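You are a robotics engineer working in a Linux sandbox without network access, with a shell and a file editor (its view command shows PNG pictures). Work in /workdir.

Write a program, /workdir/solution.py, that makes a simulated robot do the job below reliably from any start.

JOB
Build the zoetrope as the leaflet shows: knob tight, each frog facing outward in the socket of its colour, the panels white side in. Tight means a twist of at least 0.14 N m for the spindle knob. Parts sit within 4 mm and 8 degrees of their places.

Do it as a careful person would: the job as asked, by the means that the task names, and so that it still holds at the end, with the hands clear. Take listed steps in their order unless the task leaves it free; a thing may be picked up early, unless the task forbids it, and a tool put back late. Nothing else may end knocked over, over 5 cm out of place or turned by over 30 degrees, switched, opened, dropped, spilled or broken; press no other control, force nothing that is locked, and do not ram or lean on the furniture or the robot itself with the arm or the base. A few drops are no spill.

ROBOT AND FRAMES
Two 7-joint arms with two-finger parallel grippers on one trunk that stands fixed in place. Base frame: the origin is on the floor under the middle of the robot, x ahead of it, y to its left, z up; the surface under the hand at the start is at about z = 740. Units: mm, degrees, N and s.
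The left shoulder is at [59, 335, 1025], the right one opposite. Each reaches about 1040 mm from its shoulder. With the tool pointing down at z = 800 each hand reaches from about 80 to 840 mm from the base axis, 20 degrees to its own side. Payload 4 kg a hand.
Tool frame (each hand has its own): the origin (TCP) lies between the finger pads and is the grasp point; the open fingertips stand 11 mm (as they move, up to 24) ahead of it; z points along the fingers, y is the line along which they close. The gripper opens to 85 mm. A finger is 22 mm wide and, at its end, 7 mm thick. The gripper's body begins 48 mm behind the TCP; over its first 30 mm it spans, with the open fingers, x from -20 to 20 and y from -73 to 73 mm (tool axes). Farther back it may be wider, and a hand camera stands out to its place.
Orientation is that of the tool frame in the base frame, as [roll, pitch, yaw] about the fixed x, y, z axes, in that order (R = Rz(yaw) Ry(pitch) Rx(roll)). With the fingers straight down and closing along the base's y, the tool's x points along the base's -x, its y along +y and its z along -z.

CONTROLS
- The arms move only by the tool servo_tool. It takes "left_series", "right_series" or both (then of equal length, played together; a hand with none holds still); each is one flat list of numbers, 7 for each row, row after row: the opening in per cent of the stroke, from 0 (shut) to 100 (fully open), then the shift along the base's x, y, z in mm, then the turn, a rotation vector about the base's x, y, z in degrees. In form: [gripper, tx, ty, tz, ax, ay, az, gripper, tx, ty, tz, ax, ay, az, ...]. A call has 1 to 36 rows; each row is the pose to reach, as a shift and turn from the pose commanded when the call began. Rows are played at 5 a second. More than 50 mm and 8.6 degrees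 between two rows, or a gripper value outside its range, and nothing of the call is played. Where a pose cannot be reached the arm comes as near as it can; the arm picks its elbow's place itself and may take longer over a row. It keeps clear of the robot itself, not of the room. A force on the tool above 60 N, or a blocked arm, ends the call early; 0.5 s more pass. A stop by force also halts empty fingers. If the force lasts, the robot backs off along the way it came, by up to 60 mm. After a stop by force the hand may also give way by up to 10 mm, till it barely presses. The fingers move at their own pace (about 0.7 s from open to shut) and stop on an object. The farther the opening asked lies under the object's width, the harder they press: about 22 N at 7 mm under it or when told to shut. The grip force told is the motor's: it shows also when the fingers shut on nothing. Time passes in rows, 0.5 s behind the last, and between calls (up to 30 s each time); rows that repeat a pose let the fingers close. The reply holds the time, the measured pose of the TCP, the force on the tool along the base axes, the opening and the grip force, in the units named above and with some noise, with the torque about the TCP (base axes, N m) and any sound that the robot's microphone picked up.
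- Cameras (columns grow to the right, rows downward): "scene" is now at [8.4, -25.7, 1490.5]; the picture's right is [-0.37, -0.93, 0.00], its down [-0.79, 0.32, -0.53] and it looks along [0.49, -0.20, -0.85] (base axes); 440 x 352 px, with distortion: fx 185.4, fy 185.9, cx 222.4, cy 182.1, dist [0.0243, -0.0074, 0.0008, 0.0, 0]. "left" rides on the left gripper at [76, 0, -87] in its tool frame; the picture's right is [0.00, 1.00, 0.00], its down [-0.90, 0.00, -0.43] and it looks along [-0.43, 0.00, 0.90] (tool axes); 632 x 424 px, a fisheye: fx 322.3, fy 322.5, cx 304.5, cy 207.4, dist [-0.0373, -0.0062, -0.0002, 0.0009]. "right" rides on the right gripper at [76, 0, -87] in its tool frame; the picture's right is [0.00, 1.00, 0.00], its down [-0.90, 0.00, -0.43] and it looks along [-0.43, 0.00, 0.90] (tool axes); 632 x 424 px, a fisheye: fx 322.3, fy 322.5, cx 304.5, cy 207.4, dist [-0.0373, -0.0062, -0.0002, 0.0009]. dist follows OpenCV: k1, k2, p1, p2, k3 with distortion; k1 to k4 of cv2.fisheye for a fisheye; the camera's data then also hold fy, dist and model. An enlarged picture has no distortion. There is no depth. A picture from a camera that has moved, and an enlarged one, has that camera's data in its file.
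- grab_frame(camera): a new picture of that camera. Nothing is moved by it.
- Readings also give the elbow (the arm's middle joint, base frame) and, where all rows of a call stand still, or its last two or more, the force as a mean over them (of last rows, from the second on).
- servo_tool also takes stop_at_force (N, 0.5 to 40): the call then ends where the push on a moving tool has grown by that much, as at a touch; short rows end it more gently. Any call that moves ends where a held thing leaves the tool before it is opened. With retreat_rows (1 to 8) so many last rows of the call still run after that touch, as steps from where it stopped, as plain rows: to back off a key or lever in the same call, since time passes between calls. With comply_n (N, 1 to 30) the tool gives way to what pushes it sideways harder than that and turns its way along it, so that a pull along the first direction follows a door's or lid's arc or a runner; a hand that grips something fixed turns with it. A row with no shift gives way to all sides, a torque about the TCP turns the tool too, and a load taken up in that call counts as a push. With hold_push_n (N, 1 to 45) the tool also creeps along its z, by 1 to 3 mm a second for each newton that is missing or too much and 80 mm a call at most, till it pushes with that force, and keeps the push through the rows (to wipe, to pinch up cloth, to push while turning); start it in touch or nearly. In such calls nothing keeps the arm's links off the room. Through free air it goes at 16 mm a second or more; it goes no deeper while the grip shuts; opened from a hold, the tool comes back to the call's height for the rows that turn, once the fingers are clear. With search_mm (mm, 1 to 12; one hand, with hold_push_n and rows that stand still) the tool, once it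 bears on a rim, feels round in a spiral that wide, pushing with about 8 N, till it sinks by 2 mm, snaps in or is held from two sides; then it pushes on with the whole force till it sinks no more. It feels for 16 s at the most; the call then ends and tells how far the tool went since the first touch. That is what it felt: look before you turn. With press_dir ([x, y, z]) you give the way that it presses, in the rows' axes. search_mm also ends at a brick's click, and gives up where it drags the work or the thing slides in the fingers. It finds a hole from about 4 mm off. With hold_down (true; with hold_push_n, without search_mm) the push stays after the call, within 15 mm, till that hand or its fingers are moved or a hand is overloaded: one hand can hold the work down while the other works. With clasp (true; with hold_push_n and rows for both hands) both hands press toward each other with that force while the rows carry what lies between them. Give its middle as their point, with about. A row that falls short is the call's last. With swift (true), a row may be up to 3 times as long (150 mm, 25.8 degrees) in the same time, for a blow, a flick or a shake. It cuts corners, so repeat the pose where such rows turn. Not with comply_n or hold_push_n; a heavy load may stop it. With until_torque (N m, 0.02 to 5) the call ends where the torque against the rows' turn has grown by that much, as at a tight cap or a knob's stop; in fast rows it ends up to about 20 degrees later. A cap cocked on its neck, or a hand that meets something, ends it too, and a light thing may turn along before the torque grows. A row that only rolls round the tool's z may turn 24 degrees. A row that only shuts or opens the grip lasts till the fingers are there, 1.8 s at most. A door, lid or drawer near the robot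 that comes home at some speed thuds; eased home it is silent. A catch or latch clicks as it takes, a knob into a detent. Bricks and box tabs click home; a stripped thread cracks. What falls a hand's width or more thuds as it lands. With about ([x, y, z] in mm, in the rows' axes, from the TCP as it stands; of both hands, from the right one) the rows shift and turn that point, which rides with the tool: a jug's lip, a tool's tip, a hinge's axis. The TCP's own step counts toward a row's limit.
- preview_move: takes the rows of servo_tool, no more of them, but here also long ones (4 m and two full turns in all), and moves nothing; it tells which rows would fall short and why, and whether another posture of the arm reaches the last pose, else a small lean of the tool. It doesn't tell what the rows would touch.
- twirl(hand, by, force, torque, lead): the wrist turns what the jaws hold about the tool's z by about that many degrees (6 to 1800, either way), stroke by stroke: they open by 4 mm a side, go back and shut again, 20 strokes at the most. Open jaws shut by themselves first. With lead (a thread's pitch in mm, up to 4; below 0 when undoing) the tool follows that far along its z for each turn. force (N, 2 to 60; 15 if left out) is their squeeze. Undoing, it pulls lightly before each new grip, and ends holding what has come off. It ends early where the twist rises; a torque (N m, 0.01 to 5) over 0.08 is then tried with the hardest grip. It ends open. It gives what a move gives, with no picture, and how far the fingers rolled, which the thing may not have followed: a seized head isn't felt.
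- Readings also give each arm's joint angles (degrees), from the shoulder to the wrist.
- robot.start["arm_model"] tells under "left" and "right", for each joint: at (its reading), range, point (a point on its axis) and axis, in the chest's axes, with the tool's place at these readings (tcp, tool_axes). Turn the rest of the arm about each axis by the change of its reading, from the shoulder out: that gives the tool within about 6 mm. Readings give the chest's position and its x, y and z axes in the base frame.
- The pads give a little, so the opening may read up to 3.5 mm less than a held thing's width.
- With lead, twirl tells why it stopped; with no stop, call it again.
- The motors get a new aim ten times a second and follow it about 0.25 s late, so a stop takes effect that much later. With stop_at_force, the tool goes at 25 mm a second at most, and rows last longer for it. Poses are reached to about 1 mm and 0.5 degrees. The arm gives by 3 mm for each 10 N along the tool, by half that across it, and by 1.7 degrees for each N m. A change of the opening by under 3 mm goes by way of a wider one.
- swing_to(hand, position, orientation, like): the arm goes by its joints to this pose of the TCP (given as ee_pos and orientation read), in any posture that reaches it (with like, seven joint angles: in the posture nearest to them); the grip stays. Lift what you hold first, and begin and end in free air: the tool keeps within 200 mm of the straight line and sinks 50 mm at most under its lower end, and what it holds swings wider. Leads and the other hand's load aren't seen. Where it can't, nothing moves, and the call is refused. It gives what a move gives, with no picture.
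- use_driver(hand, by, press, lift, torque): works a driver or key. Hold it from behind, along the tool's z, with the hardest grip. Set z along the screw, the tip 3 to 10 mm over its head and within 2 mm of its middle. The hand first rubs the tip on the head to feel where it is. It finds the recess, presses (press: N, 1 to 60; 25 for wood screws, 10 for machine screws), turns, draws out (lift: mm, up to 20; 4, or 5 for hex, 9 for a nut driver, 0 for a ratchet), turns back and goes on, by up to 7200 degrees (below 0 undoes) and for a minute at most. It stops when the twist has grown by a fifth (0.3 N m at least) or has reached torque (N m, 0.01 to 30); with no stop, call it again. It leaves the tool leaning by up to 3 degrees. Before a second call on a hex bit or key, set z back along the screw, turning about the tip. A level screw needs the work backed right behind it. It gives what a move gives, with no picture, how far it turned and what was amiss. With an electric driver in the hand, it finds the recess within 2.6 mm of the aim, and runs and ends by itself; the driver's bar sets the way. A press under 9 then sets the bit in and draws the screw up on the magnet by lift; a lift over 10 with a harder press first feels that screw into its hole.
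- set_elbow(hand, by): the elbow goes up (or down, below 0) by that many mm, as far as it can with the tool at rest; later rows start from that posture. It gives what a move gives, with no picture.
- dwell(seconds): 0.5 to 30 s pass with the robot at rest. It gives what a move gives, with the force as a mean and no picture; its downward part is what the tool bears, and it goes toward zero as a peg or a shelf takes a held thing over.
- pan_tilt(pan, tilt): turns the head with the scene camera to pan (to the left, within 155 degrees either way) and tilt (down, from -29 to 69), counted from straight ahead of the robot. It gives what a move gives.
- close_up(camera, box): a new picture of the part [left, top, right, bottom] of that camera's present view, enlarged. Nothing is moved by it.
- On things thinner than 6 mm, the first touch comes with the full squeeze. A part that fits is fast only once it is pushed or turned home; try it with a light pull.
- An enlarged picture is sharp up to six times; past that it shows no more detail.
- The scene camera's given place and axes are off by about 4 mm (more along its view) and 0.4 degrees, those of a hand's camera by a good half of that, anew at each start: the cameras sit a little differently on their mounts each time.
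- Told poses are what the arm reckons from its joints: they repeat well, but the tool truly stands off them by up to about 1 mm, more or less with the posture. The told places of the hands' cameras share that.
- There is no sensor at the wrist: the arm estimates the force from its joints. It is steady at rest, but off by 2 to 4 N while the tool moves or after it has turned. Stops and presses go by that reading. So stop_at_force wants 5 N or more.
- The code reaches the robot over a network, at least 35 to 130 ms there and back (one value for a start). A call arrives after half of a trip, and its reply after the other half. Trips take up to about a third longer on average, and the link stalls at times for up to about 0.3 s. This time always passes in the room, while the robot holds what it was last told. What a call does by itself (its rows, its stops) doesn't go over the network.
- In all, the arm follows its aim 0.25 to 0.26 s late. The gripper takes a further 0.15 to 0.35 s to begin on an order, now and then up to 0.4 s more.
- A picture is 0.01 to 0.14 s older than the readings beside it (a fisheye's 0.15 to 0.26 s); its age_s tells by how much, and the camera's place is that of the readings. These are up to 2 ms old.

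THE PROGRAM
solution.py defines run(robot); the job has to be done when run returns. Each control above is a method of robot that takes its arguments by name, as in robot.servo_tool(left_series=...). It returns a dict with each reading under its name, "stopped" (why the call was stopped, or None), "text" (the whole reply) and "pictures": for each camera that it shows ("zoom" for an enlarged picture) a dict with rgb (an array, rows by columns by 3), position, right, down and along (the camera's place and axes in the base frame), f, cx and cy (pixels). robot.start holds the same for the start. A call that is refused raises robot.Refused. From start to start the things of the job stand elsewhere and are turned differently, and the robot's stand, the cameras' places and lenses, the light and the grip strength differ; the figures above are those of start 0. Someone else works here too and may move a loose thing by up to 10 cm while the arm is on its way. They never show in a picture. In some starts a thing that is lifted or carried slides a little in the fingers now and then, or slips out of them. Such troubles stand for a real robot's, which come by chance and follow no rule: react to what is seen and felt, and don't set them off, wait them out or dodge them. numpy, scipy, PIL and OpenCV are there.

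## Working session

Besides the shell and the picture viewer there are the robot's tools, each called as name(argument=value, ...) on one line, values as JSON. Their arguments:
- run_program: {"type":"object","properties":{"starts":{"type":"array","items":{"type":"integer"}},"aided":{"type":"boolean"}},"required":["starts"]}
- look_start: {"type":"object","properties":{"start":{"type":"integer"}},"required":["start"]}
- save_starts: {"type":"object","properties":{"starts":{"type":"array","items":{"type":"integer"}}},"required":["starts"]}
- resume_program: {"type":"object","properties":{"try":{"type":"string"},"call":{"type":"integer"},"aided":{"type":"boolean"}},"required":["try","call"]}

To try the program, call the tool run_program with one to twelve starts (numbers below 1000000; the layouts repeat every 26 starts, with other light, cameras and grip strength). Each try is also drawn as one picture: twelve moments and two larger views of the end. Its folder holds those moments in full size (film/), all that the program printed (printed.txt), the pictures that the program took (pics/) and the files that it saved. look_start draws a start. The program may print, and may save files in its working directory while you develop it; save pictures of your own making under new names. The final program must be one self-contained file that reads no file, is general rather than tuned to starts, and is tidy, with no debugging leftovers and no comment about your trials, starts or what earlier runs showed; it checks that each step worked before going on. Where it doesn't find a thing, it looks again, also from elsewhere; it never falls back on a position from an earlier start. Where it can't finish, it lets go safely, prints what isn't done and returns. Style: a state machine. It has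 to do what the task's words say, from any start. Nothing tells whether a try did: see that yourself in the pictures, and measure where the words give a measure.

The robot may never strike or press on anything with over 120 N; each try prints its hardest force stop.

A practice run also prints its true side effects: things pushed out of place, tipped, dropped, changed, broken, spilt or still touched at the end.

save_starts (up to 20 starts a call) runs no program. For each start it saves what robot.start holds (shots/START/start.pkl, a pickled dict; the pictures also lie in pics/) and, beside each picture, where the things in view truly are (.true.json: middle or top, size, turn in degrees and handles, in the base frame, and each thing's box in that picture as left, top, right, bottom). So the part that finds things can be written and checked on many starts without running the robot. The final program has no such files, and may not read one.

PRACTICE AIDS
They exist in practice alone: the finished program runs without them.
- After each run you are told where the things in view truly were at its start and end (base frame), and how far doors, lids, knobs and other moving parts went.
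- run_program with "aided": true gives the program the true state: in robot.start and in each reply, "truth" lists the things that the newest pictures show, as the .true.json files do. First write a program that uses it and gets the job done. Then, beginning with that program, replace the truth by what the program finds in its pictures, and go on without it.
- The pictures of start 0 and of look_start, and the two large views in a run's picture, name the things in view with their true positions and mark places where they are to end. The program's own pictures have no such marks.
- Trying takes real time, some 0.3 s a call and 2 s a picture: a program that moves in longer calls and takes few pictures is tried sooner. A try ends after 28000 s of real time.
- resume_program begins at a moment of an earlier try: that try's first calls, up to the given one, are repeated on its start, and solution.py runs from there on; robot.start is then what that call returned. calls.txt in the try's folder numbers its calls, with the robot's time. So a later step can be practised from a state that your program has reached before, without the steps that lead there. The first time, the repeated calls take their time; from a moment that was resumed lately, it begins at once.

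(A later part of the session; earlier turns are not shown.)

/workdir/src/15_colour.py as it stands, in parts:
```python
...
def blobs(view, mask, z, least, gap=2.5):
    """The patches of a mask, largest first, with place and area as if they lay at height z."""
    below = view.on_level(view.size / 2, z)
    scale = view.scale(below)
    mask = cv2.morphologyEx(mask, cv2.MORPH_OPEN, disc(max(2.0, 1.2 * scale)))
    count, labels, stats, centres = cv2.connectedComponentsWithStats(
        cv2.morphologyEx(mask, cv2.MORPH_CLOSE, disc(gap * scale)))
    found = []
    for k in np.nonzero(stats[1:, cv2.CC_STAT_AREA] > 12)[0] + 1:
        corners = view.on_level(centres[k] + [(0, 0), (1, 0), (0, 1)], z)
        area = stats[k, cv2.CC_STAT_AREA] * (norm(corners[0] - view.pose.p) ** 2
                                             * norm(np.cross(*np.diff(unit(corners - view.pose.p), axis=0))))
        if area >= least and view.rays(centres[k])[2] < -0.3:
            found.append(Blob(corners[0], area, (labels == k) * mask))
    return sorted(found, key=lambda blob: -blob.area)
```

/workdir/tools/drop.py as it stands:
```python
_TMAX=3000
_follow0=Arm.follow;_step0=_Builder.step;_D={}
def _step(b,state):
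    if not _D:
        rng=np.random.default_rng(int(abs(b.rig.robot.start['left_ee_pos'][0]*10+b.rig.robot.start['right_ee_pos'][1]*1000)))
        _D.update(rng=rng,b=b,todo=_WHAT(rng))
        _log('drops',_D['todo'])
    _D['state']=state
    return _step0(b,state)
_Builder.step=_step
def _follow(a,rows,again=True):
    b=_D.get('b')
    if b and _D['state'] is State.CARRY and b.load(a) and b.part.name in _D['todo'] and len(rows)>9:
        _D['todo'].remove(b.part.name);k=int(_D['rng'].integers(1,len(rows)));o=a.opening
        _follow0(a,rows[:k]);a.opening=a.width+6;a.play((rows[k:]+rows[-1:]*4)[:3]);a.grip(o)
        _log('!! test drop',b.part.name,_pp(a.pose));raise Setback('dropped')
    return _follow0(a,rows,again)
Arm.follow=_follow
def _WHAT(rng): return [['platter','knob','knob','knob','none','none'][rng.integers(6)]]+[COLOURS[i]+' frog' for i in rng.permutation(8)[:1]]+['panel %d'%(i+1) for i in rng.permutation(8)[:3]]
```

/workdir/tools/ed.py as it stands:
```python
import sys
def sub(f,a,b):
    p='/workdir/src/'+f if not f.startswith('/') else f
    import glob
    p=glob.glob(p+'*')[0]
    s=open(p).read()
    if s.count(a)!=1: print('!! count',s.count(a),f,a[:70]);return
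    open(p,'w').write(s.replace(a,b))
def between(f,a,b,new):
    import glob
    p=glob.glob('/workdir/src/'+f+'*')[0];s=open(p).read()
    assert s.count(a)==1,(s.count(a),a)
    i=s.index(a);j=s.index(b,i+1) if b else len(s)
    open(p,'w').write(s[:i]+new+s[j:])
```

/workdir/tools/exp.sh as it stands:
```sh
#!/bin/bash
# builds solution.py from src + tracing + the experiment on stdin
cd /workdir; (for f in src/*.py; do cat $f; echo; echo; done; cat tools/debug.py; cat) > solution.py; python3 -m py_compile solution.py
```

```bash
cd /workdir; cat src/40_vision.py
```

```text
# --------------------------------------------------------------------------
# Finding things in pictures
# --------------------------------------------------------------------------

NOTHING = Fit(None, 0.0)


def best_fit(fits):
    return max(fits, key=lambda fit: fit.merit, default=NOTHING)


def distinct(poses, count, distance, angle):
    """The first so many poses that differ from each other by this distance or this angle."""
    chosen = []
    for pose in poses:
        if all(np.greater(pose.gap(other), (distance, angle)).any() for other in chosen):
            chosen.append(pose)
        if len(chosen) == count:
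            break
    return chosen


def mount_error(view, tool, width):
    """The hand camera's offset from its told place, from how it sees the open fingers."""
    view.pose = view.told
    edges = np.concatenate([finger_edges(side, width) for side in (-1, 1)])
    tip, inner = tip_ahead(width), width / 2
    outline = np.array([(11, 6.5, -6), (11, 6.5, -10), (9.7, 4.5, -1.65), (9.7, 2, -1.65), (4, 0, 0), (-2, 0, 0),
                        (-11, 0, -8), (-11, 0, -14), (-11, 0, -20)]) + (0, inner, tip)
    core = np.array([4.0, inner, tip - 18])
    shifts = block(*[np.arange(-7.5, 7.6, 0.75)] * 3)
    brightness = np.log(view.smooth.sum(2) + 30)
    contrast = 0
    for side in (-1, 1):
        at = view.project(tool(outline * (1, side, 1) + shifts[:, None]))
        inward = 2.5 * unit(view.project(tool(core * (1, side, 1) + shifts[:, None])) - at)
        step = view.sample(at - inward, brightness) - view.sample(at + inward, brightness)
        contrast = contrast + np.minimum(abs(step), 0.4).sum(1)
    starts = distinct((tool @ Pose(p=shift) for shift in shifts[np.argsort(-contrast)]), 12, 2.0, 1.0)
    prior = (0.01, 0.01, 0.01, 0.6, 0.6, 0.6)
    seen, share = best_fit(fit_pose([view], lambda *_: edges, start, (1.2, 0.8, 0.6), prior) for start in starts)
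    return Fit(view.told.inv() @ tool @ seen.inv() @ view.told, share)


def find_fixture(view, thing, xs, ys, yaws):
    """Where on the table, within these ranges, a thing that stands flat is."""
    pose = hunt([view], thing.lines, block(np.arange(*xs, 5.0), np.arange(*ys, 5.0), [TABLE]), yaws)[0]
    return fit_pose([view], thing.edges, pose, (5, 3, 1.5), LEVEL if len(yaws) > 1 else ROUND)


def wood_like(view, sample, others):
    """The mask of pixels whose tint is nearer to that at the sample points than to those at the others."""
    tint = cv2.GaussianBlur(view.tints, (0, 0), 2.0)
    known = [np.median(view.sample(view.project(points), tint), 0) for points in [sample, *others]] + [(0, 0)]
    return np.argmin([np.linalg.norm(tint - value, axis=2) for value in known], 0) == 0


SOCKET_TOPS = np.array([socket(rectangle(8.3, 8.3, 11, 2, 2)[:, 0]) for socket in Platter.SOCKETS])


def socket_merit(view, pose):
    """How much of the sockets' tops has the right colour, if the platter has this pose."""
    return np.mean([view.sample(at, coloured(view, colour)) * view.shows(at)
                    for colour, at in zip(COLOURS, view.project(pose(SOCKET_TOPS)))])


def find_platter(view, height, near=None):
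    """The rough pose of a platter that stands level at this height, from the ring of coloured sockets."""
    masks = [coloured(view, colour) for colour in COLOURS]
    seeds = [] if near is None else [(np.r_[near[:2], height], np.zeros(3))]
    for mask, top in zip(masks, SOCKET_TOPS):
        seeds += [(blob.place, top.mean(0)) for blob in blobs(view, mask, height + top[0, 2], 60)[:8]]
    if not seeds:
        return NOTHING
    places, anchors = np.array(seeds).transpose(1, 0, 2)
    blur = 1.5 * view.scale(places[0])
    masks = [cv2.GaussianBlur(mask.astype(np.float32), (0, 0), min(blur, 8.0)) for mask in masks]
    best = NOTHING
    for yaw in np.arange(0, 360, 1.5):
        spin = Pose.upright((0, 0, 0), yaw)
        centres = places - spin(anchors)
        merit = np.mean([view.sample(at, mask) * view.shows(at) for mask, at in zip(
            masks, view.project(centres[None, :, None] + spin(SOCKET_TOPS)[:, None]))], (0, 2))
        if merit.max() > best.merit:
            best = Fit(spin.shifted(centres[merit.argmax()]), merit.max())
    return best


def lean_platter(views, pose):
    """A rough pose of the platter, shifted and tilted until its sockets are at the patches of their colours."""
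    middles = np.array([socket(UP * 7) for socket in Platter.SOCKETS])
    seen = []
    for view, (colour, middle) in itertools.product(views, zip(COLOURS, middles)):
        patches = [centroid(blob.mask) for blob in blobs(view, coloured(view, colour), pose(middle)[2], 250)]
        seen += [(view, middle, patch, view.scale(pose(middle))) for patch in patches
                 if norm(view.on_level(patch, pose(middle)[2]) - pose(middle)) < 30]

    def residuals(step):
        nudged = pose.nudged(step)
        return np.ravel([(view.project(nudged(middle)) - patch) / scale for view, middle, patch, scale in seen])

    if len(seen) < 6:
        return pose
    return pose.nudged(solve(residuals, solve(residuals, np.zeros(6), 6, 10.0, FREE), 8, 2.0, FREE))


class Sighting:
    """A frog in one view: what speaks, pixel by pixel, for its skin and for its eyes.

    lookalikes are convex bodies of the frog's colour, given in the base frame.
    """

    RADIUS, COARSE = 72.0, 0.6

    def __init__(self, view, frog, point, lookalikes):
        self.frog, self.lookalikes = frog, lookalikes
        self.scale = float(np.clip(view.scale(point), 1.5, 4.0))
        self.view = view = view.around(point, self.RADIUS, self.scale)
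        shown = view.shows(view.grid, 0)
        self.telling = view.without(lookalikes).blind == 0
        own = cv2.morphologyEx(coloured(view, *frog.tints) * shown, cv2.MORPH_OPEN, disc(1.2 * self.scale))
        skin = (own * np.where(self.telling, 1.0, 0.3)).astype(np.float32)
        self.mask = own * main_patch(cv2.dilate(own, disc(4 * self.scale)), skin, 35 * self.scale)
        self.skin = skin * self.mask
        self.area = (self.mask * self.telling).sum() / self.scale ** 2
        self.centre = centroid(self.skin)
        self.purity = (self.skin * coloured(view, frog.colour)).sum() / (self.skin.sum() + 1)

        pallor = view.smooth.min(2)
        pale = pallor > 1.25 * cv2.morphologyEx(pallor, cv2.MORPH_OPEN, disc(13 * self.scale)) + 12
        pale &= coloured(view, "plain") > 0
        filled = cv2.morphologyEx(self.mask, cv2.MORPH_CLOSE, disc(3 * self.scale))
        brightness = view.smooth.max(2)
        unknown = pale | (filled > 0) | (coloured(view, *COLOURS) > 0) | (brightness < 30)
        for_skin = np.select([self.mask > 0, (brightness > 248) & ~pale, unknown], [self.skin, 0.0, -0.2], -1.0)
        for_eyes = np.select([pale, self.mask > 0], [1.5, -1.0], -0.4)
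        self.evidence = np.dstack([np.zeros(pale.shape), for_skin, for_eyes]).astype(np.float32)
        self.evidence[~shown] = 0

    def sketch_merits(self, turns, places):
        """How well the frog's balls cover the evidence at each of many poses."""
        body, shrink = self.frog.body, self.COARSE / self.scale
        evidence = cv2.resize(self.evidence, None, fx=shrink, fy=shrink, interpolation=cv2.INTER_AREA)
        centres = body[:, :3] @ turns.transpose(0, 2, 1) + places[:, None]
        pixels = np.round(((self.view.project(centres) + 0.5) * shrink - 0.5) * 16).astype(int).tolist()
        radii = np.round((body[:, 3] * self.COARSE - 0.3) * 16).astype(int).tolist()
        orders = np.argsort(-(centres @ self.view.pose.R[:, 2] - 0.5 * body[:, 3]), 1).tolist()
        merits = []
        for at, order in zip(pixels, orders):
            sketch = np.zeros(evidence.shape[:2] + (1,), np.uint8)
            for k in order:
                cv2.circle(sketch, at[k], radii[k], 1 + (k >= len(body) - 2), -1, cv2.LINE_8, 4)
            merits.append(np.take_along_axis(evidence, sketch, 2).sum())
        return np.array(merits) / self.COARSE ** 2 / (self.area + 100)

    def merit(self, pose):
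        """How well the frog at this pose covers the evidence; about 1 at best."""
        frog, view = self.frog, self.view
        image = np.zeros(self.mask.shape + (1,), np.uint8)
        for cloud in frog.skin:
            Outline(cloud, pose, view).fill(image)
        eyes = np.concatenate(frog.eyes)
        for pixel in view.project(pose(eyes[~frog.behind_trunk(eyes, pose.inv()(view.pose.p))])):
            cv2.circle(image, np.round(pixel).astype(int).tolist(), round(0.6 * self.scale), 2, -1)
        to_explain = self.skin[self.telling | (image[..., 0] > 0)].sum() + (image == 2).sum()
        return np.take_along_axis(self.evidence, image, 2).sum() / (to_explain + 1.0) * min(1.0, 0.6 + self.purity)


def refine_frog(sightings, pose, reaches, prior, frame=None, strictness=0.0):
    """Fits a frog to the outline of its colour, then to the edges; strictness is the weight of these in the merit."""
    frog, lookalikes = sightings[0].frog, sightings[0].lookalikes
    masks, views = zip(*((seen.view.showing(seen.mask), seen.view) for seen in sightings))
    pose, _ = fit_pose(masks, functools.partial(frog.skin_edges, lookalikes=lookalikes), pose, reaches, prior, frame)
    pose, share = fit_pose(views, functools.partial(frog.edges, lookalikes=lookalikes), pose, (1.5, 0.8), prior, frame)
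    return Fit(pose, np.mean([seen.merit(pose) for seen in sightings]) + strictness * (share - 0.85))


STANDING_TURNS = np.array([turn(UP * yaw) for yaw in range(0, 360, 10)])
FALLEN_TURNS = np.array([turn(unit(np.cross(UP, axis)) * angle_between(UP, axis)) @ turn(UP * roll)
                         for axis in globe(130) if axis[2] < 0.85 for roll in range(0, 360, 30)])


def find_frog(sightings, ground=None):
    """The pose of a frog, however it stands or lies. With one sighting only, it is taken to rest on the ground."""
    if min(seen.area for seen in sightings) < 60:
        return NOTHING
    frog = sightings[0].frog
    weights = frog.body[:-2, 3] ** 2
    middle = weights @ frog.body[:-2, :3] / weights.sum()

    def best_of(turns, count, prior):
        if len(sightings) > 1:
            centres = meeting_point([seen.view for seen in sightings], [seen.centre for seen in sightings])
        else:
            heights = ((middle - frog.body[:, :3]) @ turns[:, 2].T + frog.body[:, 3:]).max(0)
            centres = sightings[0].view.on_level(sightings[0].centre, ground + heights)
        places = centres - turns @ middle
        merits = sum(seen.sketch_merits(turns, places) for seen in sightings)
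        starts = distinct((Pose(turns[k], places[k]) for k in np.argsort(-merits)), count, np.inf, 38)
        return best_fit(refine_frog(sightings, pose, (6, 4, 2.5), prior) for pose in starts)

    standing = best_of(STANDING_TURNS, 3, STANDING if len(sightings) > 1 else LEVEL)
    if standing.merit > 0.8:
        return standing
    prior = FREE if len(sightings) > 1 else STIFF
    fallen = best_of(FALLEN_TURNS, 6, prior)
    for angle in (22, 12):
        starts = [fallen.pose.swung(axis * angle, middle) for axis in (EX, -EX, EY, -EY, UP, -UP)]
        fallen = best_fit([fallen] + [refine_frog(sightings, pose, (4, 3, 2), prior) for pose in starts])
    return fallen if fallen.merit > standing.merit + 0.05 else standing


KNOB_TURNS = [turn(UP * yaw) @ turn(EX * tilt) for yaw in range(0, 360, 30) for tilt in (60, 90)]


def knob_likeness(view, knob, pose):
    """Whether a knob at this pose would be of brass, with a dark bore and an even cap; 1 at best."""
    brass = view.sample(view.project(pose(knob.middle + 11 * globe(90))), coloured(view, "brass")).mean()
    above = unit(pose.inv()(view.pose.p))[2]
    inner, outer = (view.sample(view.project(pose(arc(radius, knob.HEIGHT * (above > 0), 24)[:, 0]))).sum(1)
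                    for radius in (2.0, 5.8))
    bore = np.percentile(inner, 25) < 0.45 * np.median(outer)
    return min(1.0, 0.4 + 2 * brass) * (1.0 if abs(above) < 0.5 or bore == (above < 0) else 0.5)


def knob_views(views, point):
    return [view.around(point, 45, float(np.clip(view.scale(point), 2.0, 4.0))) for view in views]


def brass_patch(view, point):
    """The mask of the patch of brass near a point, with its highlights filled."""
    scale = view.scale(point)
    mask = cv2.morphologyEx(coloured(view, "brass"), cv2.MORPH_OPEN, disc(1.2 * scale))
    mask = cv2.morphologyEx(mask, cv2.MORPH_CLOSE, disc(9 * scale))
    return mask * main_patch(mask, mask, 25 * scale)


def refine_knob(views, masks, knob, pose, prior, frame=None):
    """Fits the knob to the outlines of these masks, if any, then to the edges."""
    if masks:
        pose, _ = fit_pose([view.showing(mask) for view, mask in zip(views, masks)], knob.outline, pose, (4, 3, 2),
                           prior, frame)
    pose, share = fit_pose(views, knob.edges, pose, (1, 0.8) if masks else (2, 1.5, 1), prior, frame, tolerance=0.5)
    return Fit(pose, share * np.mean([knob_likeness(view, knob, pose) for view in views]))


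def find_knob(views, knob, point, ground=None):
    """The pose of the knob seen near a point. With one view only, it is taken to rest on the ground."""
    views, near = knob_views(views, point), np.arange(-24, 25, 1.5)
    masks = [brass_patch(view, point) for view in views]

    def at(axes, pixels):
        turned = Pose(axes, -axes @ knob.middle)
        if ground is None:
            return turned.shifted(meeting_point(views, pixels))
        return turned.shifted(views[0].on_level(pixels[0], ground - knob.lowest(turned)))

    def middle(view, axes):
        turned = Pose(axes, -axes @ knob.middle)
        edges = placed(turned, knob.edges(turned.shifted(point), view))
        return view.project(hunt([view], edges, point + block(near, near, [0]) @ view.pose.R.T, [0])[0].p)

    def on_end(axes):
        return refine_knob(views, [], knob, at(axes, [middle(view, axes) for view in views]),
                           (0, 0, 0.1, 30, 30, 30) if ground is None else ROUND)

    def on_side(axes):
        return refine_knob(views, masks, knob, at(axes, [centroid(mask) for mask in masks]),
                           (FREE if ground is None else STIFF)[:5] + (30,))

    def rank(fit):
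        drawn = [view.drawn([fit.pose(cloud) for cloud in knob.clouds]) for view in views]
        return fit.merit + 2 * np.mean([(a & b).sum() / ((a | b).sum() + 1) for a, b in zip(drawn, masks)])

    standing = on_end(np.eye(3))
    if standing.merit > 0.8:
        return standing
    fallen = max([on_end(turn(EX * 180)), *map(on_side, KNOB_TURNS)], key=rank)
    return fallen if rank(fallen) > rank(standing) + 0.15 else standing


def face_brightness(views, pose, side, heights=range(40, 81, 10)):
    """How bright one side of a panel is at these heights, in the view that shows it best; None if none shows it."""
    view = max(views, key=lambda view: side * unit(pose.inv()(view.pose.p) - Panel.middle)[0])
    pixels = view.project(pose(block([2 * side], range(-30, 31, 6), heights)))
    pixels = pixels[view.shows(pixels)]
    if side * unit(pose.inv()(view.pose.p) - Panel.middle)[0] < 0.08 or not len(pixels):
        return None
    return float(np.median(view.sample(pixels).min(1)) / view.pale)


def white_side_first(views, pose):
    """The pose of a panel, turned so that its x looks out of the side that is white."""
    front, back = (face_brightness(views, pose, side) for side in (1, -1))
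    if (Panel.DARK if front is None else front) >= (Panel.DARK if back is None else back):
        return pose
    return pose @ Pose.upright((0, 0, 0), 180)


def band_contrast(views, pose):
    """How much brighter a panel's white side is at its top than at its foot; 1 if they do not both show."""
    foot, top = (face_brightness(views, pose, 1, np.add(middle, (-3, 0, 3))) for middle in (9, 91))
    return 1.0 if None in (foot, top) else (top + 0.05) / (foot + 0.05)


def right_way_up(views, pose):
    """The pose of a panel, white side first, and upended if that side shows its black band at the top."""
    pose = white_side_first(views, pose)
    return Panel.upended(pose) if band_contrast(views, pose) < 0.7 else pose


def panel_likeness(views, pose):
    """How much of a panel at this pose would be black or white as it should; less if little of its face shows."""
    right = shown = 0.0
    for view in views:
        facing = unit(pose.inv()(view.pose.p) - Panel.middle)[0]
        points = block([2 * np.sign(facing)], range(-32, 33, 8), range(5, 95, 8))
        pixels = view.project(pose(points))
        weights = view.shows(pixels) * min(1.0, abs(facing) / 0.5) / len(points)
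        pale = view.sample(pixels).max(1) > Panel.DARK * view.pale
        grey = abs(view.sample(pixels, view.tints)).max(1) < 0.22
        right += weights @ (grey & (pale == ((facing > 0) & (points[:, 2] > Panel.BAND))))
        shown += weights.sum()
    return right / max(shown, 0.7)


def refine_panel(views, panel, pose, reaches, prior=FREE, frame=None):
    """Fits a panel to the edges in the views. Where it is seen edge on, no other edge may cross it."""
    pose, merit = fit_pose(views, panel.edges, pose, reaches, prior, frame)
    for view in views:
        corners = panel.profile(pose.inv()(view.pose.p))
        if len(corners):
            start, end = view.project(pose(np.maximum(corners[[0, -1]], (-np.inf, -np.inf, panel.sunk(pose)))))
            pixels = np.linspace(start, end, 10 + int(min(norm(end - start), 999)))[4:-4]
            logs = np.log(view.sample(pixels[view.shows(pixels)]) + 25)
            merit -= min(0.3, np.maximum(np.linalg.norm(np.diff(logs, axis=0), axis=1) - 0.1, 0).sum() / 2)
    return Fit(pose, merit)


def corners(view):
    """Where two long straight edges meet in a view: the ray there, and a ray to a point on either edge."""
    logs = np.clip(80 * np.log(view.smooth.mean(2) / 12 + 1), 0, 255).astype(np.uint8)
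    lines = cv2.createLineSegmentDetector().detect(logs)[0]
    lines = np.zeros((0, 2, 2)) if lines is None else lines.reshape(-1, 2, 2).astype(float)
    scale, found = view.scale(view.pose(UP * 280)), []
    lines = [line for line in lines if norm(line[1] - line[0]) > 14 * scale and view.shows(line.mean(0)[None])[0]]
    ends = lines + [line[::-1] for line in lines]
    for (a, far_a), (b, far_b) in itertools.permutations(ends, 2):
        sides = np.array([unit(far_a - a), unit(far_b - b)]) if abs(a - b).max() < 16 * scale else np.zeros((2, 2))
        if np.linalg.det(sides) > 0.3:
            corner = a + sides[0] * np.linalg.solve(sides.T, b - a)[0]
            found.append(view.rays(np.array([corner, far_a, far_b])))
    return found


def panel_poses(views):
    """The poses that a panel could have at each right-angled corner that both views show."""
    eyes = np.array([view.pose.p for view in views])
    for rays in map(np.array, itertools.product(*map(corners, views))):
        ranges, miss = np.linalg.lstsq(rays[:, 0].T * (1, -1), eyes[1] - eyes[0], rcond=None)[:2]
        if miss.sum() > 9 or not 120 < ranges[0] < 450:
            continue
        planes = unit(np.cross(rays[:, :1], rays[:, 1:]))
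        sure = np.linalg.norm(np.cross(*planes), axis=1).argmax()
        first = unit(np.cross(*planes[:, sure]))
        second = unit(np.cross(first, planes[0, 1 - sure]))
        if abs(second @ planes[1, 1 - sure]) < 0.05:
            sides = [side * np.sign(np.cross(rays[0, 0], side) @ planes[0, k])
                     for side, k in ((first, sure), (second, 1 - sure))]
            for y, z in (sides, sides[::-1]):
                yield Pose(np.c_[np.cross(y, z), y, z], eyes[0] + ranges[0] * rays[0, 0] + Panel.HALF * y)


def likeliest_panel(views, fits):
    def likelihood(fit):
        return fit.merit * panel_likeness(views, fit.pose) * min(1.0, band_contrast(views, fit.pose))

    return max(fits, key=likelihood)


def find_panel(views, panel, pose):
    """A panel near a rough pose; where its band does not show, its upper end is taken for its top."""
    views = [view.around(pose(panel.middle), 100, min(3.0, view.scale(pose(panel.middle)))) for view in views]
    pose = right_way_up(views, pose if pose.tilt < 90 else panel.upended(pose))
    pose, _ = refine_panel(views, panel, pose, (7, 5, 3))
    starts = pose, pose.swung(180 * EX, panel.WHITE[:, 0].mean(0))
    return likeliest_panel(views, (refine_panel(views, panel, start, (4, 2, 1)) for start in starts))


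def panel_in_fingers(views, panel, pose, tool):
    """A panel that a tool took at about this pose, however it has slid and turned between the fingers."""
    frame, near = Pose(tool.R @ turn(90 * EX), pose(panel.middle)), range(-36, 37, 4)
    coarse, inside = [view.around(frame.p, 110, 0.8) for view in views], frame.inv() @ pose
    starts = hunt(coarse, placed(inside, panel.lines), block(near, near, [0]), range(-90, 90, 4), frame)
    return likeliest_panel(views, (find_panel(views, panel, start @ inside) for start in distinct(starts, 8, 8, 6)))


Doubt = namedtuple("Doubt", "prior starts margin")


def doubt(prior, x=(0,), y=(0,), z=(0,), pitch=(0,), margin=0.03):
    """How a part may be off its expected pose.

    prior tells how firmly it is held there. It is fitted from each offset in
    turn, and a farther one must be better by the margin.
    """
    starts = np.array(list(itertools.product(x, y, z, [0], pitch, [0])), float)
    return Doubt(prior, sorted(starts, key=norm), margin)


# In the axes of a tool that points down.
IN_HAND = doubt((2.5, 1.5, 0.4, 1.0, 0.3, 1.0), z=(0, 5, -5, 10, 15), pitch=range(-12, 13, 3))
BY_THE_HIPS = IN_HAND._replace(prior=(0.4, 1.5, 0.4, 1.0, 0.3, 1.0))
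AT_REST = doubt((0.1, 0.1, 4.0, 2.0, 2.0, 0.3), x=(0, -2.5, 2.5), y=(0, -2.5, 2.5))
SEATED = doubt((1.5, 1.5, 0.3, 0.5, 0.5, 0.1), x=(0, -2.5, 2.5), z=(0, -5, -10, -15), margin=0.12)
MEASURED = doubt((1.5, 1.5, 1.5, 2.0, 2.0, 0.5))
ON_SPINDLE = doubt((0, 0, 1, 30, 30, 0), x=range(-4, 5, 2), y=range(-4, 5, 2))
LOOSE = doubt(FREE, x=(0, -2.5, 2.5), y=(0, -2.5, 2.5), z=(0, -5, 5))
OFFERED = doubt((0.3, 0.3, 0.3, 0.1, 0.1, 0.1), x=(0, -4, 4), y=(0, -4, 4))
ASKEW = Doubt((0.1,) * 6, sorted(np.random.default_rng(1).normal(0, (3, 1.5, 4, 5, 18, 3), (36, 6)), key=norm), 0.02)


def refit(refine, pose, frame, how):
    """The best that refine makes of a pose from the offsets of a doubt, in this frame; nearer ones are preferred."""
    best = Fit(pose, 0.0)
    for start in how.starts:
        there = frame.nudged(start)
        fit = refine(there @ frame.inv() @ pose, prior=how.prior, frame=there)
        best = fit if fit.merit > best.merit + how.margin else best
        if best.merit > 0.92:
            break
    return best
```

```bash
cd /workdir/tools; python3 - <<'E'
from ed import *
sub('15','    count, labels, stats, centres = cv2','    _, labels, stats, centres = cv2')
E
cd /workdir; cp -r src backup/src_030; sed -e "s/rng.permutation(8)\[:1\]\]/rng.permutation(8)[:3]]/; s/'panel %d'%(i+1) for i in rng.permutation(8)\[:3\]/'panel %d'%(i+1) for i in rng.permutation(8)[:2]/" -e "s/k=int(_D\['rng'\].integers(1,len(rows)))/k=int(_D['rng'].integers(len(rows)*2\/\/3 if 'frog' in b.part.name else 1,len(rows)))/" tools/drop.py > tools/drop2.py; diff tools/drop.py tools/drop2.py; tools/exp.sh < tools/drop2.py
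```

```text
14c14
<         _D['todo'].remove(b.part.name);k=int(_D['rng'].integers(1,len(rows)));o=a.opening
---
>         _D['todo'].remove(b.part.name);k=int(_D['rng'].integers(len(rows)*2//3 if 'frog' in b.part.name else 1,len(rows)));o=a.opening
19c19
< def _WHAT(rng): return [['platter','knob','knob','knob','none','none'][rng.integers(6)]]+[COLOURS[i]+' frog' for i in rng.permutation(8)[:1]]+['panel %d'%(i+1) for i in rng.permutation(8)[:3]]
---
> def _WHAT(rng): return [['platter','knob','knob','knob','none','none'][rng.integers(6)]]+[COLOURS[i]+' frog' for i in rng.permutation(8)[:3]]+['panel %d'%(i+1) for i in rng.permutation(8)[:2]]
```

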